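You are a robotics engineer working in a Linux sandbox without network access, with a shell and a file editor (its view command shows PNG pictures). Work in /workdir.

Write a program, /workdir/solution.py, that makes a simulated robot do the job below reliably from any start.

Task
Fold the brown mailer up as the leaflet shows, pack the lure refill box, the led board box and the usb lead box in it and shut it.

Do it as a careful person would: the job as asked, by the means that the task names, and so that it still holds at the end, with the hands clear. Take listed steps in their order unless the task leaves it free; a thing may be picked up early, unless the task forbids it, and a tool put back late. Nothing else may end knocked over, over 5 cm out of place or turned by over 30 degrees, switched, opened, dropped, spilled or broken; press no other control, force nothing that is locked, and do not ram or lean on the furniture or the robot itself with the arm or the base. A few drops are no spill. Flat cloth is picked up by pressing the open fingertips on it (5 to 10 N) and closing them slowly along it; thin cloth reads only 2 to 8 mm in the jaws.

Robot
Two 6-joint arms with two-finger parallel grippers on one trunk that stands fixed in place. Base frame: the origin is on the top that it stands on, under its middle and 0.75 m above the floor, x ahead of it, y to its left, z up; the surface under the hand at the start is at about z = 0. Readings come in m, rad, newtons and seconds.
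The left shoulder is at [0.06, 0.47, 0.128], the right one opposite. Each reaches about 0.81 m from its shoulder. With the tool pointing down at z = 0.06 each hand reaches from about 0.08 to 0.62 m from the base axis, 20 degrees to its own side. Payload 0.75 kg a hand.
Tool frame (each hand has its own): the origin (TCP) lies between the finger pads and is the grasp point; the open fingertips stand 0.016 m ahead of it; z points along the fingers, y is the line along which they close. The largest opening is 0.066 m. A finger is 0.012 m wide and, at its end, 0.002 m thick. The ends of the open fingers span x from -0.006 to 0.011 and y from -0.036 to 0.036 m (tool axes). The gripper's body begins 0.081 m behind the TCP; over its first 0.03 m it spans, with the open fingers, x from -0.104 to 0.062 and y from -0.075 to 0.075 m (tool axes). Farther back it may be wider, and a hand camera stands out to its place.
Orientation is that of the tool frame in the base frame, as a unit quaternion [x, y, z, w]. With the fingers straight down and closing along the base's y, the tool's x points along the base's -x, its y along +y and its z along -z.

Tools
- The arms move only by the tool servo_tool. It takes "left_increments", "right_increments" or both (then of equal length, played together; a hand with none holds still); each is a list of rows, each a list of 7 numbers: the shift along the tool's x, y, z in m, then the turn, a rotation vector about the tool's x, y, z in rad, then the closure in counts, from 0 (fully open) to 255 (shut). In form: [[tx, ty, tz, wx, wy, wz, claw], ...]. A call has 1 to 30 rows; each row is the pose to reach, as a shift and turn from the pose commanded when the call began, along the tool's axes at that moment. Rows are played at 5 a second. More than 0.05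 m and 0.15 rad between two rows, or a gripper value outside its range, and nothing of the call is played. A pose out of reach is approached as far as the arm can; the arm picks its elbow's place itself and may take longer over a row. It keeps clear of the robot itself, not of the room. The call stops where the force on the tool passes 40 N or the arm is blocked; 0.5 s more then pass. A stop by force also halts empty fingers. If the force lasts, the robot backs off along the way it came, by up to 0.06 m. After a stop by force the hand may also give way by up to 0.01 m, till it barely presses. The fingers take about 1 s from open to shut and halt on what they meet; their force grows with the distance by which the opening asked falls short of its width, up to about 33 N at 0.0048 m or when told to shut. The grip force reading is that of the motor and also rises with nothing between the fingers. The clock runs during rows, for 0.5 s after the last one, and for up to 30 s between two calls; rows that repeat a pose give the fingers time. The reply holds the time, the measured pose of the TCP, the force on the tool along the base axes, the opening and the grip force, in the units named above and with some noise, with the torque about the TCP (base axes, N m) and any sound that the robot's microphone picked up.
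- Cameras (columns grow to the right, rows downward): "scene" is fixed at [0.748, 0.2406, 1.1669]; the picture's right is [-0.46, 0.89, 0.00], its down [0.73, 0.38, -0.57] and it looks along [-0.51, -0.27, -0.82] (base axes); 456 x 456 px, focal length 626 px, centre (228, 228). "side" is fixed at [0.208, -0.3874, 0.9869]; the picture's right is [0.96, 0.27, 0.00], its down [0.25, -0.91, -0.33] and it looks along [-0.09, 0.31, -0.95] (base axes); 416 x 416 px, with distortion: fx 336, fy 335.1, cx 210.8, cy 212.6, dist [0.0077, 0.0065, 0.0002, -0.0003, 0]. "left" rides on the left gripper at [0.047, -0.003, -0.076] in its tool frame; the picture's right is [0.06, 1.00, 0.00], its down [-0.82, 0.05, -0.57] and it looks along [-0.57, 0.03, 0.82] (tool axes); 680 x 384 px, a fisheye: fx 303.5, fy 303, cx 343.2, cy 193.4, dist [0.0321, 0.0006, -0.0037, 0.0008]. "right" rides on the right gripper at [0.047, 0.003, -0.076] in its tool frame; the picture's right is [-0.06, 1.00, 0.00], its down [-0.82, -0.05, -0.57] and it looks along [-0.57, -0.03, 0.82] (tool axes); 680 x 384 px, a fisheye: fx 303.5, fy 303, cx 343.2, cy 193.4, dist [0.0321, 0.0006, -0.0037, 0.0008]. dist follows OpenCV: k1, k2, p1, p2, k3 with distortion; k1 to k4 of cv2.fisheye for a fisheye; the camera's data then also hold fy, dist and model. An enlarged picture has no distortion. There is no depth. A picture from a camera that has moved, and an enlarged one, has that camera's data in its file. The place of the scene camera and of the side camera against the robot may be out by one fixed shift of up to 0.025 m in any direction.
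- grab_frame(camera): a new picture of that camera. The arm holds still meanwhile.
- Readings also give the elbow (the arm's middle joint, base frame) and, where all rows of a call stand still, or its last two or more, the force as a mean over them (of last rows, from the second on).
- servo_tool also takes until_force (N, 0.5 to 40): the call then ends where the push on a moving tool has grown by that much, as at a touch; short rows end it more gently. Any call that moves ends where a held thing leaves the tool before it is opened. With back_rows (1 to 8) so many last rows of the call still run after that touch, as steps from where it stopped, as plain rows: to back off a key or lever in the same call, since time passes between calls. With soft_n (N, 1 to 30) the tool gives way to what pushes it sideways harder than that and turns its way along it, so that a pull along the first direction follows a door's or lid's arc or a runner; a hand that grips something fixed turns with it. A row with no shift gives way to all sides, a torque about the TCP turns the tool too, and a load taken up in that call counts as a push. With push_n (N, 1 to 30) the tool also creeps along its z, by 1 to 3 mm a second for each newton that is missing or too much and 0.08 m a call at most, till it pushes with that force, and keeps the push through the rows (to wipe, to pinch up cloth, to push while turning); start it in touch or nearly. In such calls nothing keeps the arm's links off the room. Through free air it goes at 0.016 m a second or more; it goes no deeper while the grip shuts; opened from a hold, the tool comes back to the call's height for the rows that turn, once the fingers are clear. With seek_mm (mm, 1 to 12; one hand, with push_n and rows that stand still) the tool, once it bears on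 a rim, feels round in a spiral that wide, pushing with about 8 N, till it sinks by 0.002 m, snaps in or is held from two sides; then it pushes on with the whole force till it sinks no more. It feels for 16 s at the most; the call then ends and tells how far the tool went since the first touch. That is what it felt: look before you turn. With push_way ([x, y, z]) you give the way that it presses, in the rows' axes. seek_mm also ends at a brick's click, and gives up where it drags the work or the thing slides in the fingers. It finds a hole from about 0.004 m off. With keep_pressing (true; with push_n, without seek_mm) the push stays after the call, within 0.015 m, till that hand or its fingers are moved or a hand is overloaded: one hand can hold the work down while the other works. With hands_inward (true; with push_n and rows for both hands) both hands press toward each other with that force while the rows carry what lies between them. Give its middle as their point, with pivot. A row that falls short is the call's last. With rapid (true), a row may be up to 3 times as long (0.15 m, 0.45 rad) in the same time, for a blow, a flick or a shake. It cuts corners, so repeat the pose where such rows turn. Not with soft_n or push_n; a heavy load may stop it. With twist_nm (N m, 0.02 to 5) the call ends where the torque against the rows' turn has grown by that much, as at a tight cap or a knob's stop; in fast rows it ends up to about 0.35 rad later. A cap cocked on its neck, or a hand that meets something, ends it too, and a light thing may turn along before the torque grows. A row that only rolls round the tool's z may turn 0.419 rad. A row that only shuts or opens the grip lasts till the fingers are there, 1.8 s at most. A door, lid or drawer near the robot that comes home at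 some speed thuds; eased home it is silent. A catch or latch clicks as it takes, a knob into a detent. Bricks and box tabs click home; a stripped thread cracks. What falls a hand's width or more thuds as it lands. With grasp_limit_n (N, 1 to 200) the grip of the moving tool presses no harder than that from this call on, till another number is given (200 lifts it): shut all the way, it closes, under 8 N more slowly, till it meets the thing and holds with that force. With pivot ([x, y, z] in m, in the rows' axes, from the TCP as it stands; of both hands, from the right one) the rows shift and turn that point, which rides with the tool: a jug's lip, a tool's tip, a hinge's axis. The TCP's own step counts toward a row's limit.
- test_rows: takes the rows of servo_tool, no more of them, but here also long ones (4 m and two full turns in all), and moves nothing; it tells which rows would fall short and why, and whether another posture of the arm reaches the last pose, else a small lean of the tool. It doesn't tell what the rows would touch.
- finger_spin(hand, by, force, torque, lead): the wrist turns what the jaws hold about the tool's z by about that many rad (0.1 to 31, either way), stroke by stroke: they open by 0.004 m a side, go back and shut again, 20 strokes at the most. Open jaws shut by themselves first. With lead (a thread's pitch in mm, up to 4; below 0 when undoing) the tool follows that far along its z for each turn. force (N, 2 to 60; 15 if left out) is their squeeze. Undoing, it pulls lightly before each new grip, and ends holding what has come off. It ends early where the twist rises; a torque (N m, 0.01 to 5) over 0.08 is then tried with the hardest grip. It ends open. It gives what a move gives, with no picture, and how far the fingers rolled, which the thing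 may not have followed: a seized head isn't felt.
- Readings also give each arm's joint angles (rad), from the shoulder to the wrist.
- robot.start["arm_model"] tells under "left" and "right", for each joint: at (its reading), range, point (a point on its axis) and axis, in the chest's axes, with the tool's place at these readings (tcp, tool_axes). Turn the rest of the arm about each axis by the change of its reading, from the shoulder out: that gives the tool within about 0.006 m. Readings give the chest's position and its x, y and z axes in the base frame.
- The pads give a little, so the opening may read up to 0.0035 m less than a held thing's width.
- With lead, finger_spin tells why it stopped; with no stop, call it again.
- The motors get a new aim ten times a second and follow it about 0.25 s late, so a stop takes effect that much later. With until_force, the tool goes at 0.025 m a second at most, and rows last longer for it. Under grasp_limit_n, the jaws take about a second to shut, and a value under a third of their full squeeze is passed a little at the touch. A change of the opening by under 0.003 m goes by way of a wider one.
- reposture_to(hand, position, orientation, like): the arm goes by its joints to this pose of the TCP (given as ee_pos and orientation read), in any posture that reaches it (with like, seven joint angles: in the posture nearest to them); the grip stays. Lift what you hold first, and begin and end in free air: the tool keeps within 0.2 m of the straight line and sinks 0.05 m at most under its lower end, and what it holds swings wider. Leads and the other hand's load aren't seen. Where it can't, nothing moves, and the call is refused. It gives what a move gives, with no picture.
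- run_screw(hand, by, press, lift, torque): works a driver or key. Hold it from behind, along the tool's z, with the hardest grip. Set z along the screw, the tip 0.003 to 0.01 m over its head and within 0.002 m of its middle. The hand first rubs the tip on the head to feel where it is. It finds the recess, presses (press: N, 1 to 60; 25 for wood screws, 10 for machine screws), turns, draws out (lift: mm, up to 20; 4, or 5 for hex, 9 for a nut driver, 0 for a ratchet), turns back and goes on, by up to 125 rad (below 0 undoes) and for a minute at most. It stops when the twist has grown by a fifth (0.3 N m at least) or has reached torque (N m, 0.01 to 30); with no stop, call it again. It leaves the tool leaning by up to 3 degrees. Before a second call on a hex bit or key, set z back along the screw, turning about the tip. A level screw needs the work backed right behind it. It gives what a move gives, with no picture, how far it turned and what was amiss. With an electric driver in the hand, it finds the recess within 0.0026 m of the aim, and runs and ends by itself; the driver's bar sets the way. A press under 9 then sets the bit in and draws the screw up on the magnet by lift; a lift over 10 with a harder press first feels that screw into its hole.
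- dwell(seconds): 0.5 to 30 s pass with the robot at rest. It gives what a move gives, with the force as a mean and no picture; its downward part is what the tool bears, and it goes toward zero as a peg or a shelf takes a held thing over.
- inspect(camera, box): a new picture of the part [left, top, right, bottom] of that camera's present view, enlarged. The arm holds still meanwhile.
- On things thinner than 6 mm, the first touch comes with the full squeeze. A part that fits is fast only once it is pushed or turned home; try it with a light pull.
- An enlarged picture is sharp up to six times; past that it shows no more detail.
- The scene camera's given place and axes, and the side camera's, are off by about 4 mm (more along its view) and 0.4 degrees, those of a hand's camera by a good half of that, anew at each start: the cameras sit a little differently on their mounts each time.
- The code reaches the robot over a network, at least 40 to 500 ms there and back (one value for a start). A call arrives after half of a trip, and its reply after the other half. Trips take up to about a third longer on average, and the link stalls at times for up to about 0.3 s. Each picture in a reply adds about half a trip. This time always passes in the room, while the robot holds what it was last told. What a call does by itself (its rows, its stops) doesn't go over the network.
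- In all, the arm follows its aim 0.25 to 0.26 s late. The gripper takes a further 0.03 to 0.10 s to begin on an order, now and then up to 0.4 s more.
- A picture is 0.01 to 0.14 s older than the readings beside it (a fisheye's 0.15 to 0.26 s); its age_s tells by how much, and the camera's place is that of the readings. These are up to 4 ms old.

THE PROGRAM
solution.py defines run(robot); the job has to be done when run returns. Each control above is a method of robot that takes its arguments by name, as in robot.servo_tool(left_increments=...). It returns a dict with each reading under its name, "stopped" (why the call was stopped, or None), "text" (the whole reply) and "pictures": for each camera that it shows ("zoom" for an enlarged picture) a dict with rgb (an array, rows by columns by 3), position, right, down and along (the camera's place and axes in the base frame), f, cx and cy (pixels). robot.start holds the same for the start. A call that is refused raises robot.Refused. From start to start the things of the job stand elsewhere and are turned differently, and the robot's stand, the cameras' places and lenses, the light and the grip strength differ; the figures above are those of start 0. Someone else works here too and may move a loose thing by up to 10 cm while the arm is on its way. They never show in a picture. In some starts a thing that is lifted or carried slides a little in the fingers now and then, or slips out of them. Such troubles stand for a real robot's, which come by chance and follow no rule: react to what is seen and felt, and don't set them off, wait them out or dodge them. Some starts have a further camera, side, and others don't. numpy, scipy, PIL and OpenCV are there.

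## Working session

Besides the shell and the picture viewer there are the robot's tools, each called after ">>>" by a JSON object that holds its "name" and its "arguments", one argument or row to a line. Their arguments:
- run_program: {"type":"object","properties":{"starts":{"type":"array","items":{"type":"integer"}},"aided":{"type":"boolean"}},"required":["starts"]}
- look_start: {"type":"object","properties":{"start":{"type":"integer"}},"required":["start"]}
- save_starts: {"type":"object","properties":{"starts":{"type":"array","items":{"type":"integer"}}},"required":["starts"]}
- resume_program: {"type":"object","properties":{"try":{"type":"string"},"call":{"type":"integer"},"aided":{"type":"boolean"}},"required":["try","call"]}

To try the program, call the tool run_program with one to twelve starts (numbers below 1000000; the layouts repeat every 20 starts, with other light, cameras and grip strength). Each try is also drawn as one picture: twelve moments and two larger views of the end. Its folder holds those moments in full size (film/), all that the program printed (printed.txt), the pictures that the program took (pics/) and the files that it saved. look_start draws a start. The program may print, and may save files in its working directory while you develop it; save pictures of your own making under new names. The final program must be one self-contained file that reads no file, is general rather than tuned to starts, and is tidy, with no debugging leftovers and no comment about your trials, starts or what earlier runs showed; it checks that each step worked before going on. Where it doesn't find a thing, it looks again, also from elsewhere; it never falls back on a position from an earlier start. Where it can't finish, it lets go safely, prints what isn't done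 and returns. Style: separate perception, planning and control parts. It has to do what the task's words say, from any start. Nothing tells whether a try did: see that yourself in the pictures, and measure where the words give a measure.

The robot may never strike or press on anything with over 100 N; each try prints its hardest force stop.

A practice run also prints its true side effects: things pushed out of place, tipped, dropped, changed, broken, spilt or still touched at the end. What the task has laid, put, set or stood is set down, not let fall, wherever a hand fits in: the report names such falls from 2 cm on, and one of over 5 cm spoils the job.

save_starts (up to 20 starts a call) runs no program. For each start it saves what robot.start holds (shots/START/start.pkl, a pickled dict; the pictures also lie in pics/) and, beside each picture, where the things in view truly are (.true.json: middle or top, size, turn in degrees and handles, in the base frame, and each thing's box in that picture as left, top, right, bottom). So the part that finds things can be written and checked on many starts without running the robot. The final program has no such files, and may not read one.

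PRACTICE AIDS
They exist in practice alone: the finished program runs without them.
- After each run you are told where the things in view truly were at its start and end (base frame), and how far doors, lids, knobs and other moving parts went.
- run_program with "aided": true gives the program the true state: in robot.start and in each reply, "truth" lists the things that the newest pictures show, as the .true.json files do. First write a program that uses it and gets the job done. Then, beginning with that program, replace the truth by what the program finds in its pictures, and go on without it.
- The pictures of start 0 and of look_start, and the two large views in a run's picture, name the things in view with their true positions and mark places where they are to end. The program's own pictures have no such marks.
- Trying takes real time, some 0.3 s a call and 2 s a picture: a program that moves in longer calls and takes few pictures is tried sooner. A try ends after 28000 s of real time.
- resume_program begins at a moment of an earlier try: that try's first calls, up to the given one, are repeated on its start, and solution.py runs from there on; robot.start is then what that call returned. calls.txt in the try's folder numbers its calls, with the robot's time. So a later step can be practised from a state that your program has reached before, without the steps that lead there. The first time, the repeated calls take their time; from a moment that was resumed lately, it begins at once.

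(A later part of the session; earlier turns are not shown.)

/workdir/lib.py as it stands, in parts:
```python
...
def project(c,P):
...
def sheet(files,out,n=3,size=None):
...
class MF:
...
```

>>> {"name": "run_program", "arguments": {
  "starts": [8],
  "aided": true
}}

```text
start 8: the program ran to its end; ended at 19 s after 20 calls; force stops 0; side effects: none; picture: runs/015_start8/film.png
truly, at the start (base frame, m): brown mailer middle [0.206, -0.016, 0.002], turned -109.0 degrees; lure refill box middle [0.133, -0.321, 0.02], turned -94.0 degrees; brown mailer inside top [0.21, -0.018, 0.003], turned -109.0 degrees; led board box middle [0.221, -0.322, 0.02], turned -91.0 degrees; usb lead box middle [0.309, -0.322, 0.021], turned -87.0 degrees; spares board middle [0.221, -0.322, 0.006], turned -91.0 degrees; brown mailer right lid wing middle [0.338, -0.172, 0.002], turned to 0.0 degrees (shut 90.0, open 0.0); brown mailer right back ear middle [0.251, -0.153, 0.002], turned to 0.0 degrees (shut 90.0, open 0.0); brown mailer right inner wall middle [0.143, -0.2, 0.002], turned to 0.0 degrees (shut 90.0, open 0.0); brown mailer left inner wall middle [0.269, 0.167, 0.002], turned to 0.0 degrees (shut 90.0, open 0.0); brown mailer right wall top middle [0.154, -0.168, 0.002], turned to 0.0 degrees (shut 90.0, open 0.0); brown mailer right outer wall middle [0.166, -0.135, 0.002], turned to -0.0 degrees (shut 90.0, open 0.0); brown mailer left wall top middle [0.258, 0.135, 0.002], turned to 0.0 degrees (shut 90.0, open 0.0); brown mailer lid middle [0.371, -0.073, 0.002], turned to -0.0 degrees (shut 90.0, open 0.0); brown mailer tuck flap middle [0.449, -0.099, 0.002], turned to -0.0 degrees (shut 90.0, open 0.0); brown mailer back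 wall middle [0.29, -0.045, 0.002], turned to -0.0 degrees (shut 90.0, open 0.0)
truly, at the end (base frame, m): brown mailer middle [0.206, -0.016, 0.002], turned -109.0 degrees; lure refill box middle [0.133, -0.321, 0.02], turned -94.0 degrees; brown mailer inside top [0.21, -0.018, 0.003], turned -109.0 degrees; led board box middle [0.221, -0.322, 0.02], turned -91.0 degrees; usb lead box middle [0.309, -0.322, 0.021], turned -87.0 degrees; brown mailer left front ear middle [0.161, 0.12, 0.002], turned to -0.0 degrees (shut 90.0, open 0.0); brown mailer front wall middle [0.123, 0.012, 0.002], turned to 0.0 degrees (shut 90.0, open 0.0); brown mailer left outer wall middle [0.246, 0.102, 0.002], turned to -0.0 degrees (shut 90.0, open 0.0); brown mailer left wall top middle [0.258, 0.135, 0.002], turned to 0.0 degrees (shut 90.0, open 0.0); brown mailer left inner wall middle [0.269, 0.167, 0.002], turned to 0.0 degrees (shut 90.0, open 0.0); brown mailer left back ear middle [0.325, 0.064, 0.002], turned to 0.0 degrees (shut 90.0, open 0.0); brown mailer back wall middle [0.29, -0.045, 0.002], turned to -0.0 degrees (shut 90.0, open 0.0); brown mailer right front ear middle [0.087, -0.097, 0.002], turned to -0.0 degrees (shut 90.0, open 0.0); brown mailer right outer wall middle [0.166, -0.135, 0.002], turned to -0.0 degrees (shut 90.0, open 0.0); brown mailer right wall top middle [0.154, -0.168, 0.002], turned to 0.0 degrees (shut 90.0, open 0.0); brown mailer left lid wing middle [0.405, 0.027, 0.002], turned to 0.0 degrees (shut 90.0, open 0.0)
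truly, parts that move: brown mailer right lid wing turns from 90 (shut) to 0 (open) degrees: 0 at the start, 0 to 0 on the way, 0 at the end; brown mailer right back ear turns from 90 (shut) to 0 (open) degrees: 0 at the start, 0 to 0 on the way, 0 at the end; brown mailer right inner wall turns from 90 (shut) to 0 (open) degrees: 0 at the start, 0 to 0 on the way, 0 at the end; brown mailer left inner wall turns from 90 (shut) to 0 (open) degrees: 0 at the start, 0 to 0 on the way, 0 at the end; brown mailer right wall top turns from 90 (shut) to 0 (open) degrees: 0 at the start, 0 to 0 on the way, 0 at the end; brown mailer right outer wall turns from 90 (shut) to 0 (open) degrees: -0 at the start, -0 to -0 on the way, -0 at the end; brown mailer left wall top turns from 90 (shut) to 0 (open) degrees: 0 at the start, 0 to 0 on the way, 0 at the end; brown mailer lid turns from 90 (shut) to 0 (open) degrees: -0 at the start, -0 to -0 on the way, -0 at the end
```

```bash
cd /workdir; ./o 2 384 'h*'; cat > ortho.py <<'E'
from lib import *
from builtins import print
M=MF([0.206,-0.016],-109)
S=4
xs=np.arange(-250,250,1/S); ys=np.arange(300,-140,-1/S)
X,Y=np.meshgrid(xs,ys); P=M.c+np.column_stack([X.ravel(),Y.ravel(),0*X.ravel()+3])@M.R.T/1000
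acc=np.zeros((*X.shape,3)); W=np.zeros(X.shape)
for i in range(9):
    c=pickle.load(open(f'runs/015_start8/z{i}.pkl','rb'))[0]
    uv=project(c,P).astype(np.float32).reshape(*X.shape,2)
    w=np.clip(np.minimum(uv.min(2)-3,412-uv.max(2)),0,None)**2
    acc+=cv2.remap(c['rgb'],uv[...,0],uv[...,1],cv2.INTER_CUBIC)*w[...,None]; W+=w
im=(acc/np.maximum(W,1e-6)[...,None]).astype(np.uint8)[:,:,::-1]
cv2.imwrite('my/ortho.png',im)
E
python3 ortho.py
```

```text
/workdir/runs/015_start8
it found no way there; nothing moved
```

View /workdir/my/ortho.png

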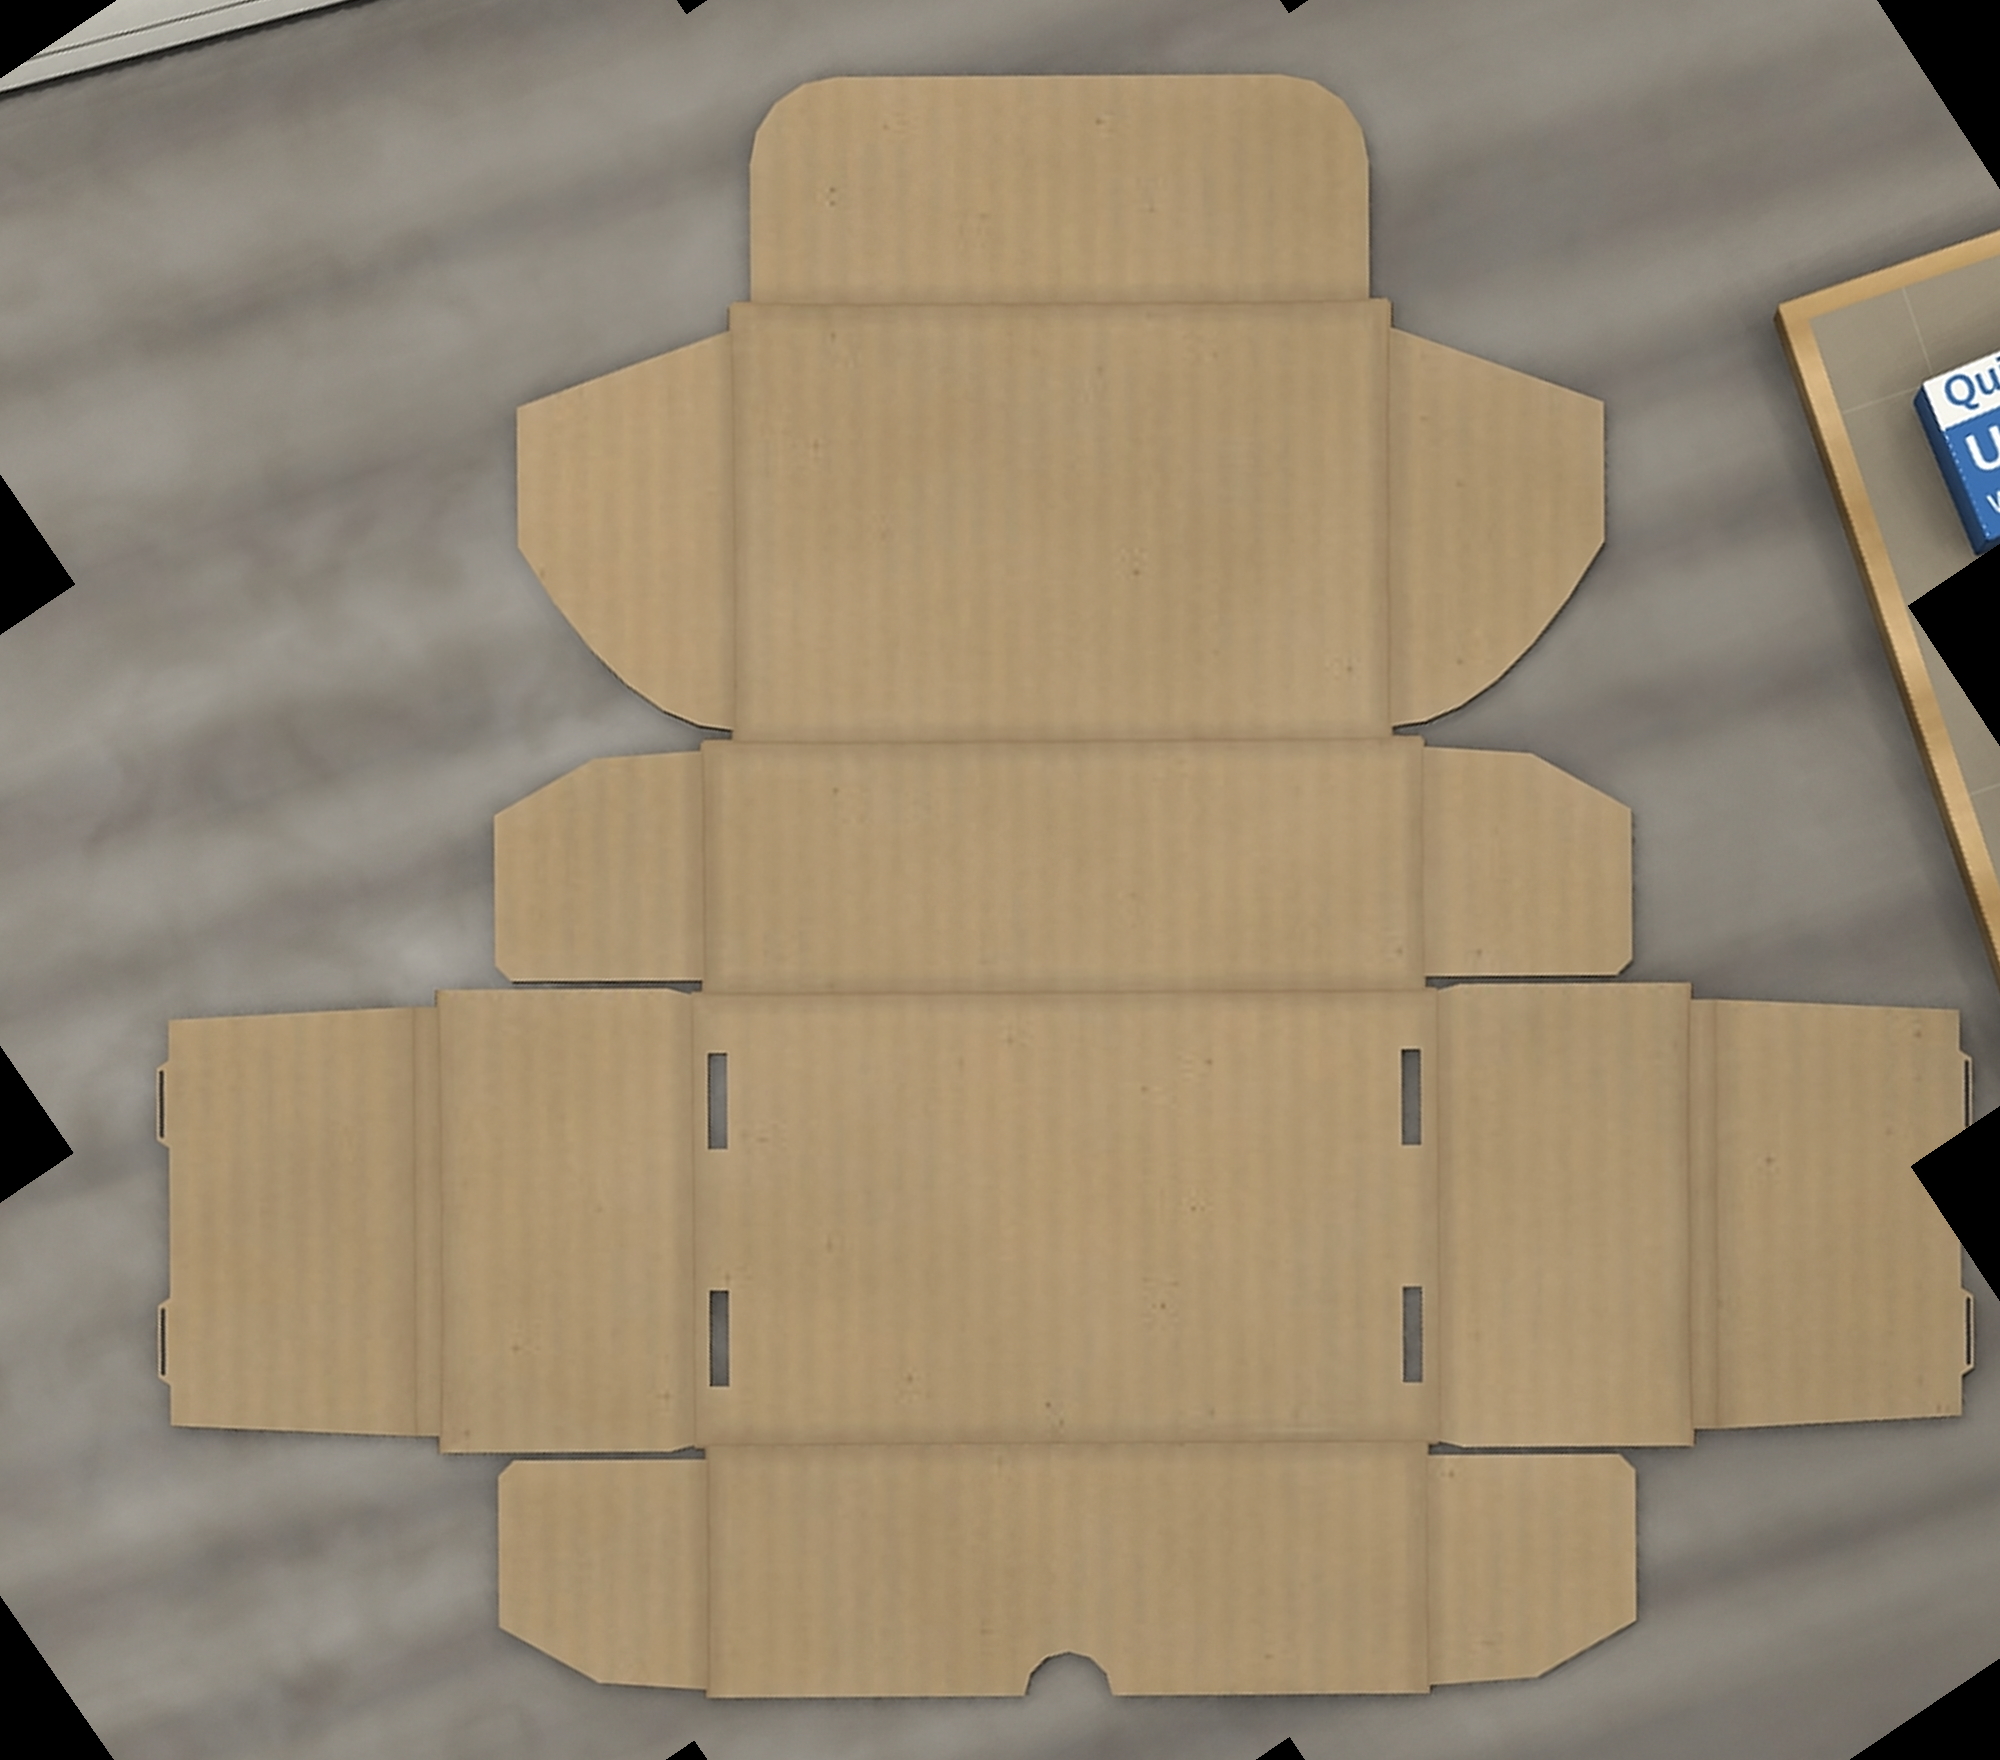

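```bash
cd /workdir; ls; wc -l *.py; ls runs
```

```text
__pycache__
ctl.py
id1.py
lib.py
my
o
ortho.py
pics
runs
shots
solution.py
start0
  131 ctl.py
   20 id1.py
  165 lib.py
   14 ortho.py
   13 solution.py
  343 total
002_start9
003_start9
004_start9
005_start9
006_start8
007_start8
008_start8
009_start8
010_start2
010_start8
011_start8
012_start8
013_start8
014_start15
015_start8
```

```bash
cd /workdir; cat lib.py; cat ctl.py; cat o; cat solution.py
```

```text
import numpy as np, cv2, pickle, os, json
from scipy.spatial.transform import Rotation as Ro
np.set_printoptions(precision=4,suppress=True,linewidth=200)
D=np.radians
def unit(v): v=np.array(v,float); return v/np.linalg.norm(v)
def rot(axis,ang): return Ro.from_rotvec(unit(axis)*ang).as_matrix()
def rv(R): return Ro.from_matrix(R).as_rotvec()
def frame(z,y=None,x=None):
    z=unit(z)
    if y is not None:
        y=np.array(y,float); y=unit(y-z*(y@z)); x=np.cross(y,z)
    else:
        x=np.array(x,float); x=unit(x-z*(x@z)); y=np.cross(z,x)
    return np.column_stack([x,y,z])
class Bot:
    def __init__(s,robot,cmd=None):
        s.r=robot; s.last=robot.start; s.n=0
        s.cmd={}; s.claw={}
        for h in('left','right'):
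            s.cmd[h]=s.pose(h); s.claw[h]=float(np.clip(255*(1-s.last[h+'_opening']/0.066),0,255))
            if s.claw[h]<5: s.claw[h]=0
            if s.claw[h]>235: s.claw[h]=255
        s.truth={}
        s.upd(robot.start)
        if cmd: s.cmd,s.claw=pickle.load(open(cmd,'rb'))
    def save(s):
        pickle.dump((s.cmd,s.claw),open(f'cmd_{s.n}.pkl','wb'))
        with open('log.pkl','ab') as f: pickle.dump((s.n,dict(s.cmd),{k:v for k,v in s.last.items() if k not in('pictures','arm_model')}),f)
    def upd(s,r):
        for t in r.get('truth',[]): s.truth[t['name'].replace('brown mailer ','')]=t
        if 'time' in r: s.last=r
        return r
    def call(s,name,**k):
        s.n+=1
        r=s.upd(getattr(s.r,name)(**k)); return r
    def pose(s,h):
        return np.array(s.last[h+'_ee_pos']),Ro.from_quat(s.last[h+'_orientation']).as_matrix()
    def go(s,left=None,right=None,step=0.03,astep=0.12,hold=0,**kw):
        """each: list of (p,R,claw) waypoints (None keeps); both lists equal length"""
        W={h:w for h,w in(('left',left),('right',right)) if w is not None}
        W={h:(w if isinstance(w,list) else [w]) for h,w in W.items()}
        cur={h:(*s.cmd[h],s.claw[h]) for h in W}; rows={h:[] for h in W}
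        for i in range(max(len(w) for w in W.values())):
            nx={}
            for h in W:
                w=W[h][min(i,len(W[h])-1)]
                nx[h]=tuple(c if v is None else v for c,v in zip(cur[h],w))
            n=max(max(np.linalg.norm(nx[h][0]-cur[h][0])/step,np.linalg.norm(rv(cur[h][1].T@nx[h][1]))/astep) for h in W)
            n=max(1,int(np.ceil(n-1e-6)))
            for h in W:
                w=rv(cur[h][1].T@nx[h][1])
                for k in range(1,n+1):
                    a=k/n
                    rows[h].append((cur[h][0]*(1-a)+a*np.array(nx[h][0]),cur[h][1]@Ro.from_rotvec(w*a).as_matrix(),cur[h][2]*(1-a)+a*nx[h][2]))
            cur=nx
        for h in W: rows[h]+=[rows[h][-1]]*hold
        N=len(next(iter(rows.values())))
        for i in range(0,N,30):
            a={}
            for h in W:
                p0,R0=s.cmd[h]
                a[h+'_increments']=[[*map(float,R0.T@(p-p0)),*map(float,rv(R0.T@R)),float(c)] for p,R,c in rows[h][i:i+30]]
            r=s.call('servo_tool',**a,**kw)
            for h in W:
                p,R,c=rows[h][i:i+30][-1]; s.cmd[h]=(p,R); s.claw[h]=c
            if r['stopped'] or 'out of reach' in r['text']:
                print('STOP')
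                for h in W: s.cmd[h]=s.pose(h)
                break
        ex=[l for l in r['text'].split('\n') if not l.startswith(('time','left_','right_','chest','left joints','right joints','stops so far'))]
        if ex: print('   TEXT',ex)
        s.save()
        return r
    def repost(s,h,p,R,**kw):
        r=s.call('reposture_to',hand=h,position=list(map(float,p)),orientation=list(map(float,Ro.from_matrix(R).as_quat())),**kw)
        s.cmd[h]=(np.array(p),R); s.save(); return r
    def show(s,h,tag=''):
        p,R=s.pose(h); c,C=s.cmd[h]
        print(f'[{s.n}] {tag} {h} t={s.last["time"]} p',np.round(p*1000,1),'err',np.round((p-c)*1000,1),'rerr',np.round(np.degrees(rv(R@C.T)),1),'F',s.last.get(h+'_mean force',s.last[h+'_force']),'op',s.last[h+'_opening'])
    def pic(s,cam,name=None):
        p=s.call('grab_frame',camera=cam)['pictures'][cam]
        if name: s.keep(p,name)
        return p
    def keep(s,p,name):
        cv2.imwrite(name+'.png',p['rgb'][:,:,::-1]); pickle.dump((p,{k:v for k,v in s.last.items() if k!='pictures'},dict(s.truth)),open(name+'.pkl','wb'))
    def zoom(s,cam,P,half,name=None):
        c=s.cams[cam]; d=np.array(P)-c['position']; z=d@c['along']
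        u=c['cx']+c['f']*(d@c['right'])/z; v=c['cy']+c['f']*(d@c['down'])/z; w=half*c['f']/z
        n=c['size']; u=np.clip(u,w,n-w); v=np.clip(v,w,n-w)
        p=s.call('inspect',camera=cam,box=[int(u-w),int(v-w),int(u+w),int(v+w)])['pictures']['zoom']
        if name: s.keep(p,name)
        return p
    def loadcams(s,start):
        st=pickle.load(open(f'/workdir/shots/{start}/start.pkl','rb'))
        s.cams={k:dict(v,size=v['rgb'].shape[0]) for k,v in st['pictures'].items() if k in('scene','side')}
    def angles(s):
        return ' '.join(f"{''.join(w[0] for w in n.split()).upper()}={t['now']:.0f}" for n,t in s.truth.items() if 'now' in t and abs(t['now'])>0.5)+' | '+str([s.truth['brown mailer'][k] for k in('centre','yaw','tilt')])
def project(c,P):
    d=np.atleast_2d(P)-c['position']; X=np.column_stack([d@c['right'],d@c['down'],d@c['along']])
    if c.get('model')=='fisheye':
        r=np.hypot(X[:,0],X[:,1]); t=np.arctan2(r,X[:,2]); k=c['dist']
        s=t*(1+k[0]*t**2+k[1]*t**4+k[2]*t**6+k[3]*t**8)/np.maximum(r,1e-9)
    else:
        s=1/X[:,2]
        if 'dist' in c:
            r2=(X[:,0]**2+X[:,1]**2)*s*s; s=s*(1+c['dist'][0]*r2+c['dist'][1]*r2*r2)
    return np.column_stack([c['cx']+c['f']*X[:,0]*s,c['cy']+c.get('fy',c['f'])*X[:,1]*s])
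def sheet(files,out,n=3,size=None):
    ims=[cv2.imread(f) if isinstance(f,str) else f for f in files]
    H=size or max(i.shape[0] for i in ims)
    ims=[cv2.resize(i,(int(i.shape[1]*H/i.shape[0]),H),interpolation=cv2.INTER_CUBIC) for i in ims]
    for i,f in zip(ims,files):
        if isinstance(f,str): cv2.putText(i,os.path.basename(f)[:-4],(4,18),0,0.6,(0,0,255),2)
    rows=[np.hstack(ims[i:i+n]) for i in range(0,len(ims),n)]
    W=max(r.shape[1] for r in rows)
    cv2.imwrite(out,np.vstack([np.pad(r,((0,0),(0,W-r.shape[1]),(0,0))) for r in rows]))
class MF:
    def __init__(s,c,yaw):
        s.c=np.array([c[0],c[1],0.]); s.R=rot([0,0,1],D(yaw))
    def p(s,x,y,z): return s.c+s.R@np.array([x,y,z])/1000
    def v(s,x,y,z): return s.R@np.array([x,y,z],float)
    def inv(s,p): return s.R.T@(np.array(p)-s.c)*1000
def mframe(b): t=b.truth['brown mailer']; return MF(t['centre'],t['yaw'])
def tipoff(side,op): return np.array([0.0025,side*op/2,0.016])
def settle(b,h,p,R,n=2):
    for i in range(n):
        q,Q=b.pose(h); c,C=b.cmd[h]
        b.go(**{h:(c+(p-q),R@Q.T@C,None)},hold=1)
SH={'left':np.array([0.06,0.47,0.128]),'right':np.array([0.06,-0.47,0.128])}
def ik(h,p,R,flip=False):
    w=p-0.1997*R[:,2]-SH[h]
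    q1=np.arctan2(w[1],w[0]); r=np.hypot(w[0],w[1]); d=np.hypot(r,w[2])
    a,bb=0.3059,0.3
    if d>a+bb: return None
    e=np.arccos((d*d-a*a-bb*bb)/(2*a*bb)); u=np.arctan2(r,w[2])-np.arctan2(bb*np.sin(e),a+bb*np.cos(e))
    q2=u-0.1974; q4=e+0.1974
    F=rot([0,0,1],q1)@rot([0,1,0],q2+q4)
    Q=F.T@R
    q6=np.arccos(np.clip(Q[2,2],-1,1)); q5=np.arctan2(Q[1,2],Q[0,2]); q7=np.arctan2(Q[2,1],-Q[2,0])
    if flip: q6=-q6; q5=(q5+2*np.pi)%(2*np.pi)-np.pi; q7=(q7+2*np.pi)%(2*np.pi)-np.pi
    s=1 if h=='right' else -1
    return np.array([s*q1,q2,0,q4,s*q5,q6,s*q7])

_print=print
def print(*a):
    with open('out.txt','a') as f: _print(*a,file=f)
def fk(h,q):
    s=1 if h=='right' else -1
    A=rot([0,0,1],s*q[0]); o=[SH[h]]; ax=[np.array([0,0,s*1.])]
    o.append(SH[h]); ax.append(A[:,1])
    e=SH[h]+0.3059*(A@rot([0,1,0],q[1]+0.1974))[:,2]
    o.append(e); ax.append(A[:,1])
    F=A@rot([0,1,0],q[1]+q[3]); w=e+0.3*F[:,2]
    o.append(w); ax.append(s*F[:,2])
    G=F@rot([0,0,1],s*q[4]); o.append(w); ax.append(G[:,1])
    R=G@rot([0,1,0],q[5])@rot([0,0,1],s*q[6]); o.append(w); ax.append(s*R[:,2])
    p=w+0.1997*R[:,2]
    J=np.array([[*np.cross(a,p-c),*a] for a,c in zip(ax,o)]).T
    return p,R,J
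def readlog(d):
    L=[]
    with open(d+'/log.pkl','rb') as f:
        while True:
            try: L.append(pickle.load(f))
            except EOFError: return L
import numpy as np, cv2, pickle, os, copy
from scipy.spatial.transform import Rotation as Ro
from lib import D,unit,rot,rv,frame,project,sheet,print,MF,tipoff,SH
UP=np.array([0,0,1.])
UPPER,FORE,HAND,CROOK=0.3059,0.3,0.1997,0.1974
def wrap(a): return (a+np.pi)%(2*np.pi)-np.pi
def Rz(a): c,s=np.cos(a),np.sin(a); return np.array([[c,-s,0],[s,c,0],[0,0,1]])
def Ry(a): c,s=np.cos(a),np.sin(a); return np.array([[c,0,s],[0,1,0],[-s,0,c]])
def ik(h,p,R,near=None):
    w=p-HAND*R[:,2]-SH[h]
    r=np.hypot(w[0],w[1]); d=np.hypot(r,w[2])
    e=np.arccos(np.clip((d*d-UPPER**2-FORE**2)/(2*UPPER*FORE),-1,1))
    u=np.arctan2(r,w[2])-np.arctan2(FORE*np.sin(e),UPPER+FORE*np.cos(e))
    q1=np.arctan2(w[1],w[0]); Q=(Rz(q1)@Ry(u+e)).T@R
    q=np.array([q1,u-CROOK,e+CROOK,np.arctan2(Q[1,2],Q[0,2]),np.arccos(np.clip(Q[2,2],-1,1)),np.arctan2(Q[2,1],-Q[2,0])])
    if near is None: return q
    c=[near+wrap(x-near) for x in (q,q*[1,1,1,1,-1,1]+[0,0,0,np.pi,0,np.pi])]
    return min(c,key=lambda x:np.abs(x-near).sum())
def fk(h,q,jac=False):
    A=Rz(q[0]); e=SH[h]+UPPER*(A@Ry(q[1]+CROOK))[:,2]
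    F=A@Ry(q[1]+q[2]); w=e+FORE*F[:,2]; G=F@Rz(q[3]); R=G@Ry(q[4])@Rz(q[5]); p=w+HAND*R[:,2]
    if not jac: return p,R
    ax=np.array([UP,A[:,1],A[:,1],F[:,2],G[:,1],R[:,2]]); o=np.array([SH[h],SH[h],e,w,w,w])
    return p,R,np.vstack([np.cross(ax,p-o).T,ax.T])
FRIC=np.array([4,14,8.5,4,4.5,4.5])*1e-3
KP=np.array([100,265,227,30,37,20.])
class Arm:
    def __init__(s,h,r):
        s.h=h; s.read(r); s.bias=np.zeros(6); s.slack=np.zeros(6); s.claw=0.
        s.cmd=(s.p,np.diag([-1.,1,-1])); s.goal=(s.p,s.R); s.f=np.zeros(3); s.fric=FRIC.copy()
    def read(s,r):
        h=s.h; s.p=np.array(r[h+'_ee_pos']); s.R=Ro.from_quat(r[h+'_orientation']).as_matrix()
        j=np.array(r[h+'_joint angles'])[[0,1,3,4,5,6]]*([1]*6 if h=='right' else [-1,1,1,-1,1,-1])
        s.q=ik(h,s.p,s.R,j); s.F=np.array(r.get(h+'_mean force',r[h+'_force'])); s.op=r[h+'_opening']
    def sag(s,q):
        p,R,J=fk(s.h,q,True); lever=J[2]+np.cross(J[3:].T,-0.12*R[:,2])[:,2]
        return np.array([0,.042,.028,.04,.03,0])*lever+s.bias
    def command(s,path):
        q0=s.q; out=[]
        for p,R,c,f in path:
            q=ik(s.h,p,R,q0)
            s.slack=np.clip(s.slack+(q-q0)/0.0015,-1,1)
            e=s.sag(q)+s.fric*s.slack
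            if np.any(f): e=e+fk(s.h,q,True)[2][:3].T@f/KP
            out.append((*fk(s.h,q+e),c)); q0=q
        return out
    def learn(s,q_before):
        e=ik(s.h,*s.cmd,s.q)-s.q; miss=e-s.sag(s.q)-s.fric*s.slack
        ok=(np.abs(s.slack)>0.99)&(np.abs(s.q-q_before)>0.002)
        s.bias+=np.where(ok,0.35*miss,0)
        s.fric=np.clip(s.fric+np.where(ok,0.2*miss*s.slack,0),0.5*FRIC,1.6*FRIC)
    def sync(s):
        e=ik(s.h,*s.cmd,s.q)-s.q; s.slack=np.clip((e-s.sag(s.q))/s.fric,-1,1)
class Bot:
    def __init__(s,robot,run=None,n=0):
        s.r=robot; s.last=robot.start; s.n=n; s.truth={}; s.cams={}; s.mem={}
        s.arm={h:Arm(h,s.last) for h in SH}
        s.cams={k:dict(v,size=v['rgb'].shape[0],rgb=None) for k,v in robot.start['pictures'].items() if k in('scene','side')}
        if run:
            import glob
            s.arm,s.cams,s.truth,s.mem=pickle.load(open(glob.glob(f'/workdir/runs/{run}*/st/{n}.pkl')[0],'rb'))
        s.upd(robot.start); os.makedirs('st',exist_ok=True); s.L=s.arm['left']; s.R=s.arm['right']
    def save(s): pickle.dump((s.arm,s.cams,s.truth,s.mem),open(f'st/{s.n}.pkl','wb'))
    def upd(s,r):
        for t in s.truth.values(): t['old']=True
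        for t in r.get('truth',[]): s.truth[t['name'].replace('brown mailer ','')]=t
        if 'time' in r:
            s.last=r
            for a in s.arm.values(): a.read(r)
        return r
    def call(s,name,**k):
        s.n+=1
        r=s.upd(getattr(s.r,name)(**k)); s.save(); return r
    def go(s,left=None,right=None,step=0.025,astep=0.11,hold=0,free=True,**kw):
        W={h:(w if isinstance(w,list) else [w]) for h,w in(('left',left),('right',right)) if w is not None}
        cur={h:(*s.arm[h].goal,s.arm[h].claw,s.arm[h].f) for h in W}; rows={h:[] for h in W}
        for i in range(max(len(w) for w in W.values())):
            nx={}
            for h in W:
                w=tuple(W[h][min(i,len(W[h])-1)]); w=w+(None,)*(4-len(w))
                nx[h]=tuple(c if v is None else np.array(v,float) for c,v in zip(cur[h],w))
            n=max(max(np.linalg.norm(nx[h][0]-cur[h][0])/step,np.linalg.norm(rv(cur[h][1].T@nx[h][1]))/astep,np.linalg.norm(nx[h][3]-cur[h][3])/5) for h in W)
            n=max(1,int(np.ceil(n-1e-6)))
            for h in W:
                w=rv(cur[h][1].T@nx[h][1])
                for k in range(1,n+1):
                    a=k/n; mix=lambda j:cur[h][j]*(1-a)+a*nx[h][j]
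                    rows[h].append((mix(0),cur[h][1]@Ro.from_rotvec(w*a).as_matrix(),mix(2),mix(3)))
            cur=nx
        for h in W: rows[h]+=[rows[h][-1]]*hold
        N=len(rows[h])
        for i in range(0,N,30):
            a={}; q0={}; C={}
            for h in W:
                A=s.arm[h]; p0,R0=A.cmd; q0[h]=A.q; C[h]=A.command(rows[h][i:i+30])
                a[h+'_increments']=[[*map(float,R0.T@(p-p0)),*map(float,rv(R0.T@R)),float(c)] for p,R,c in C[h]]
            r=s.call('servo_tool',**a,**kw)
            bad=r['stopped'] or 'out of reach' in r['text']
            for h in W:
                A=s.arm[h]; p,R,c,f=rows[h][i:i+30][-1]; A.goal=(p,R); A.claw=float(c); A.f=f; A.cmd=C[h][-1][:2]
                if bad: A.cmd=A.goal=(A.p,A.R); A.f=np.zeros(3)
                elif free and not np.any(f): A.learn(q0[h])
                if bad or (free and not np.any(f)): A.sync()
            ex=[l for l in r['text'].split('\n') if not l.startswith(('time','left_','right_','chest','left joints','right joints','stops so far'))]
            if ex: print('   TEXT',s.n,ex)
            s.save()
            if bad: break
        return r
    def repost(s,h,p,R,**kw):
        r=s.call('reposture_to',hand=h,position=list(map(float,p)),orientation=list(map(float,Ro.from_matrix(R).as_quat())),**kw)
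        A=s.arm[h]; A.cmd=(np.array(p),R); A.goal=(A.p,A.R); A.sync(); s.save(); return r
    def show(s,h,tag='',M=None,side=0):
        A=s.arm[h]; t=A.p+A.R@tipoff(side,A.op)
        print(f'[{s.n}] {tag} {h[0]} tip',(M.inv(t) if M else t*1000).round(1),'err',((M.R.T if M else np.eye(3))@(A.p-A.goal[0])*1000).round(1),'F',((M.R.T if M else np.eye(3))@A.F).round(1),'op',round(A.op*1000,1),s.angles())
    def pic(s,cam,name=None):
        p=s.call('grab_frame',camera=cam)['pictures'][cam]
        if name: s.keep(p,name)
        return p
    def keep(s,p,name):
        cv2.imwrite(name+'.png',p['rgb'][:,:,::-1]); pickle.dump((p,{k:v for k,v in s.last.items() if k!='pictures'},dict(s.truth)),open(name+'.pkl','wb'))
    def zoom(s,cam,P,half,name=None):
        c=s.cams[cam]; u,v=project(c,P)[0]; w=min(half*c['f']/((P-c['position'])@c['along']),c['size']/2)
        n=c['size']; u=np.clip(u,w,n-w); v=np.clip(v,w,n-w)
        p=s.call('inspect',camera=cam,box=[int(u-w),int(v-w),int(u+w),int(v+w)])['pictures']['zoom']
        if name: s.keep(p,name)
        return p
    def angles(s):
        if 'brown mailer' not in s.truth: return ''
        m=s.truth['brown mailer']
        return '| '+' '.join(f"{''.join(w[0] for w in n.split()).upper()}={t['now']:.0f}{'?' if t.get('old') else ''}" for n,t in sorted(s.truth.items()) if 'now' in t and abs(t['now'])>0.5)+f" | {m['centre']} {m['yaw']:.0f} t{m['tilt']}"
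    def M(s): t=s.truth['brown mailer']; return MF(t['centre'],t['yaw'])
#!/bin/bash
d=$(ls -d /workdir/runs/* | sort | tail -1); echo $d; cut -c1-${W:-260} $d/out.txt; tail -8 $d/printed.txt | cut -c1-200
if [ $# -gt 0 ]; then python3 - "$@" <<F
import sys; sys.path.insert(0,'/workdir')
from lib import *
import glob
fs=[]
for a in sys.argv[3:]: fs+=sorted(glob.glob('$d/'+a+'.png'),key=os.path.getmtime)
sheet(fs,'/workdir/my/g.png',int(sys.argv[1]),int(sys.argv[2]))
F
fi
import sys; sys.path.insert(0,'/workdir')
from ctl import *
def run(robot):
    b=Bot(robot); M=b.M()
    b.repost('right',np.array([0.3,-0.5,0.3]),np.diag([-1.,1,-1]))
    i=0
    for x in (-150,0,150):
        for y in (-60,80,220):
            b.zoom('side',M.p(x,y,0),0.105,f'z{i}'); i+=1
    for k,(x,y) in enumerate(((-150,0),(-90,120),(-60,-70),(-60,200))):
        R=frame(z=M.v(-0.45,0,-1),x=M.v(-1,0,0))
        try: b.repost('left',M.p(x-20,y,70),R); b.call('dwell',seconds=0.5); b.pic('left',f'h{k}')
        except robot.Refused as e: print(e)
```

```bash
cd /workdir; ls start0/pics shots/8 runs/015_start8; python3 -c "
from lib import *
sheet(['runs/015_start8/h%d.png'%i for i in range(4) if os.path.exists('runs/015_start8/h%d.png'%i)],'my/g.png',2,384)"
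```

```text
runs/015_start8:
calls.txt
film
film.png
h0.pkl
h0.png
h1.pkl
h1.png
h2.pkl
h2.png
out.txt
pics
printed.txt
solution.py
st
z0.pkl
z0.png
z1.pkl
z1.png
z2.pkl
z2.png
z3.pkl
z3.png
z4.pkl
z4.png
z5.pkl
z5.png
z6.pkl
z6.png
z7.pkl
z7.png
z8.pkl
z8.png

shots/8:
pics
start.pkl

start0/pics:
000_left.json
000_left.png
000_right.json
000_right.png
000_scene.json
000_scene.png
000_side.json
000_side.png
```

View /workdir/my/g.png

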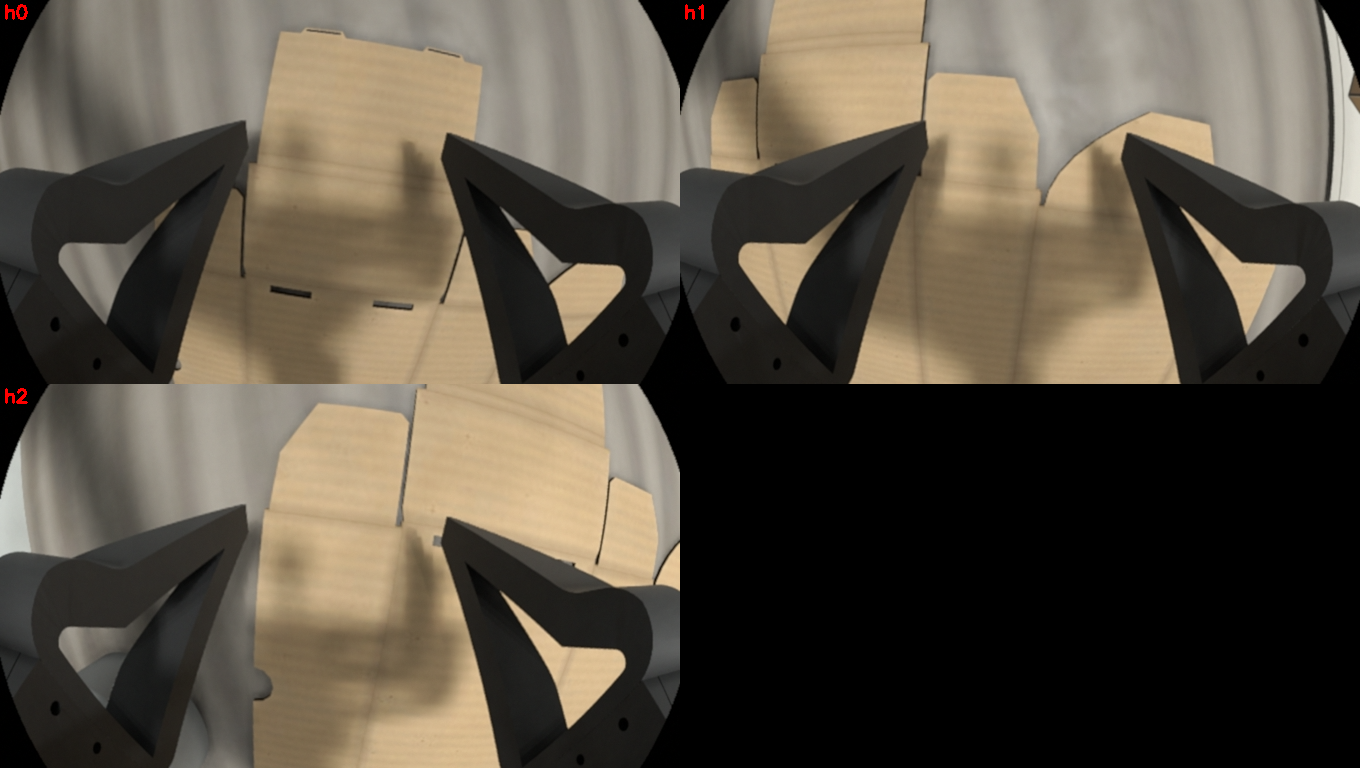

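```bash
cd /workdir; ls shots/8/pics; python3 -c "
from lib import *
import glob
sheet([glob.glob('shots/%d/pics/*scene.png'%i)[0] for i in range(20)],'my/g.png',5,360)
sheet([glob.glob('shots/%d/pics/*side.png'%i)[0] for i in range(20)],'my/g2.png',5,360)"
```

```text
000_left.json
000_left.png
000_left.true.json
000_right.json
000_right.png
000_right.true.json
000_scene.json
000_scene.png
000_scene.true.json
000_side.json
000_side.png
000_side.true.json
```

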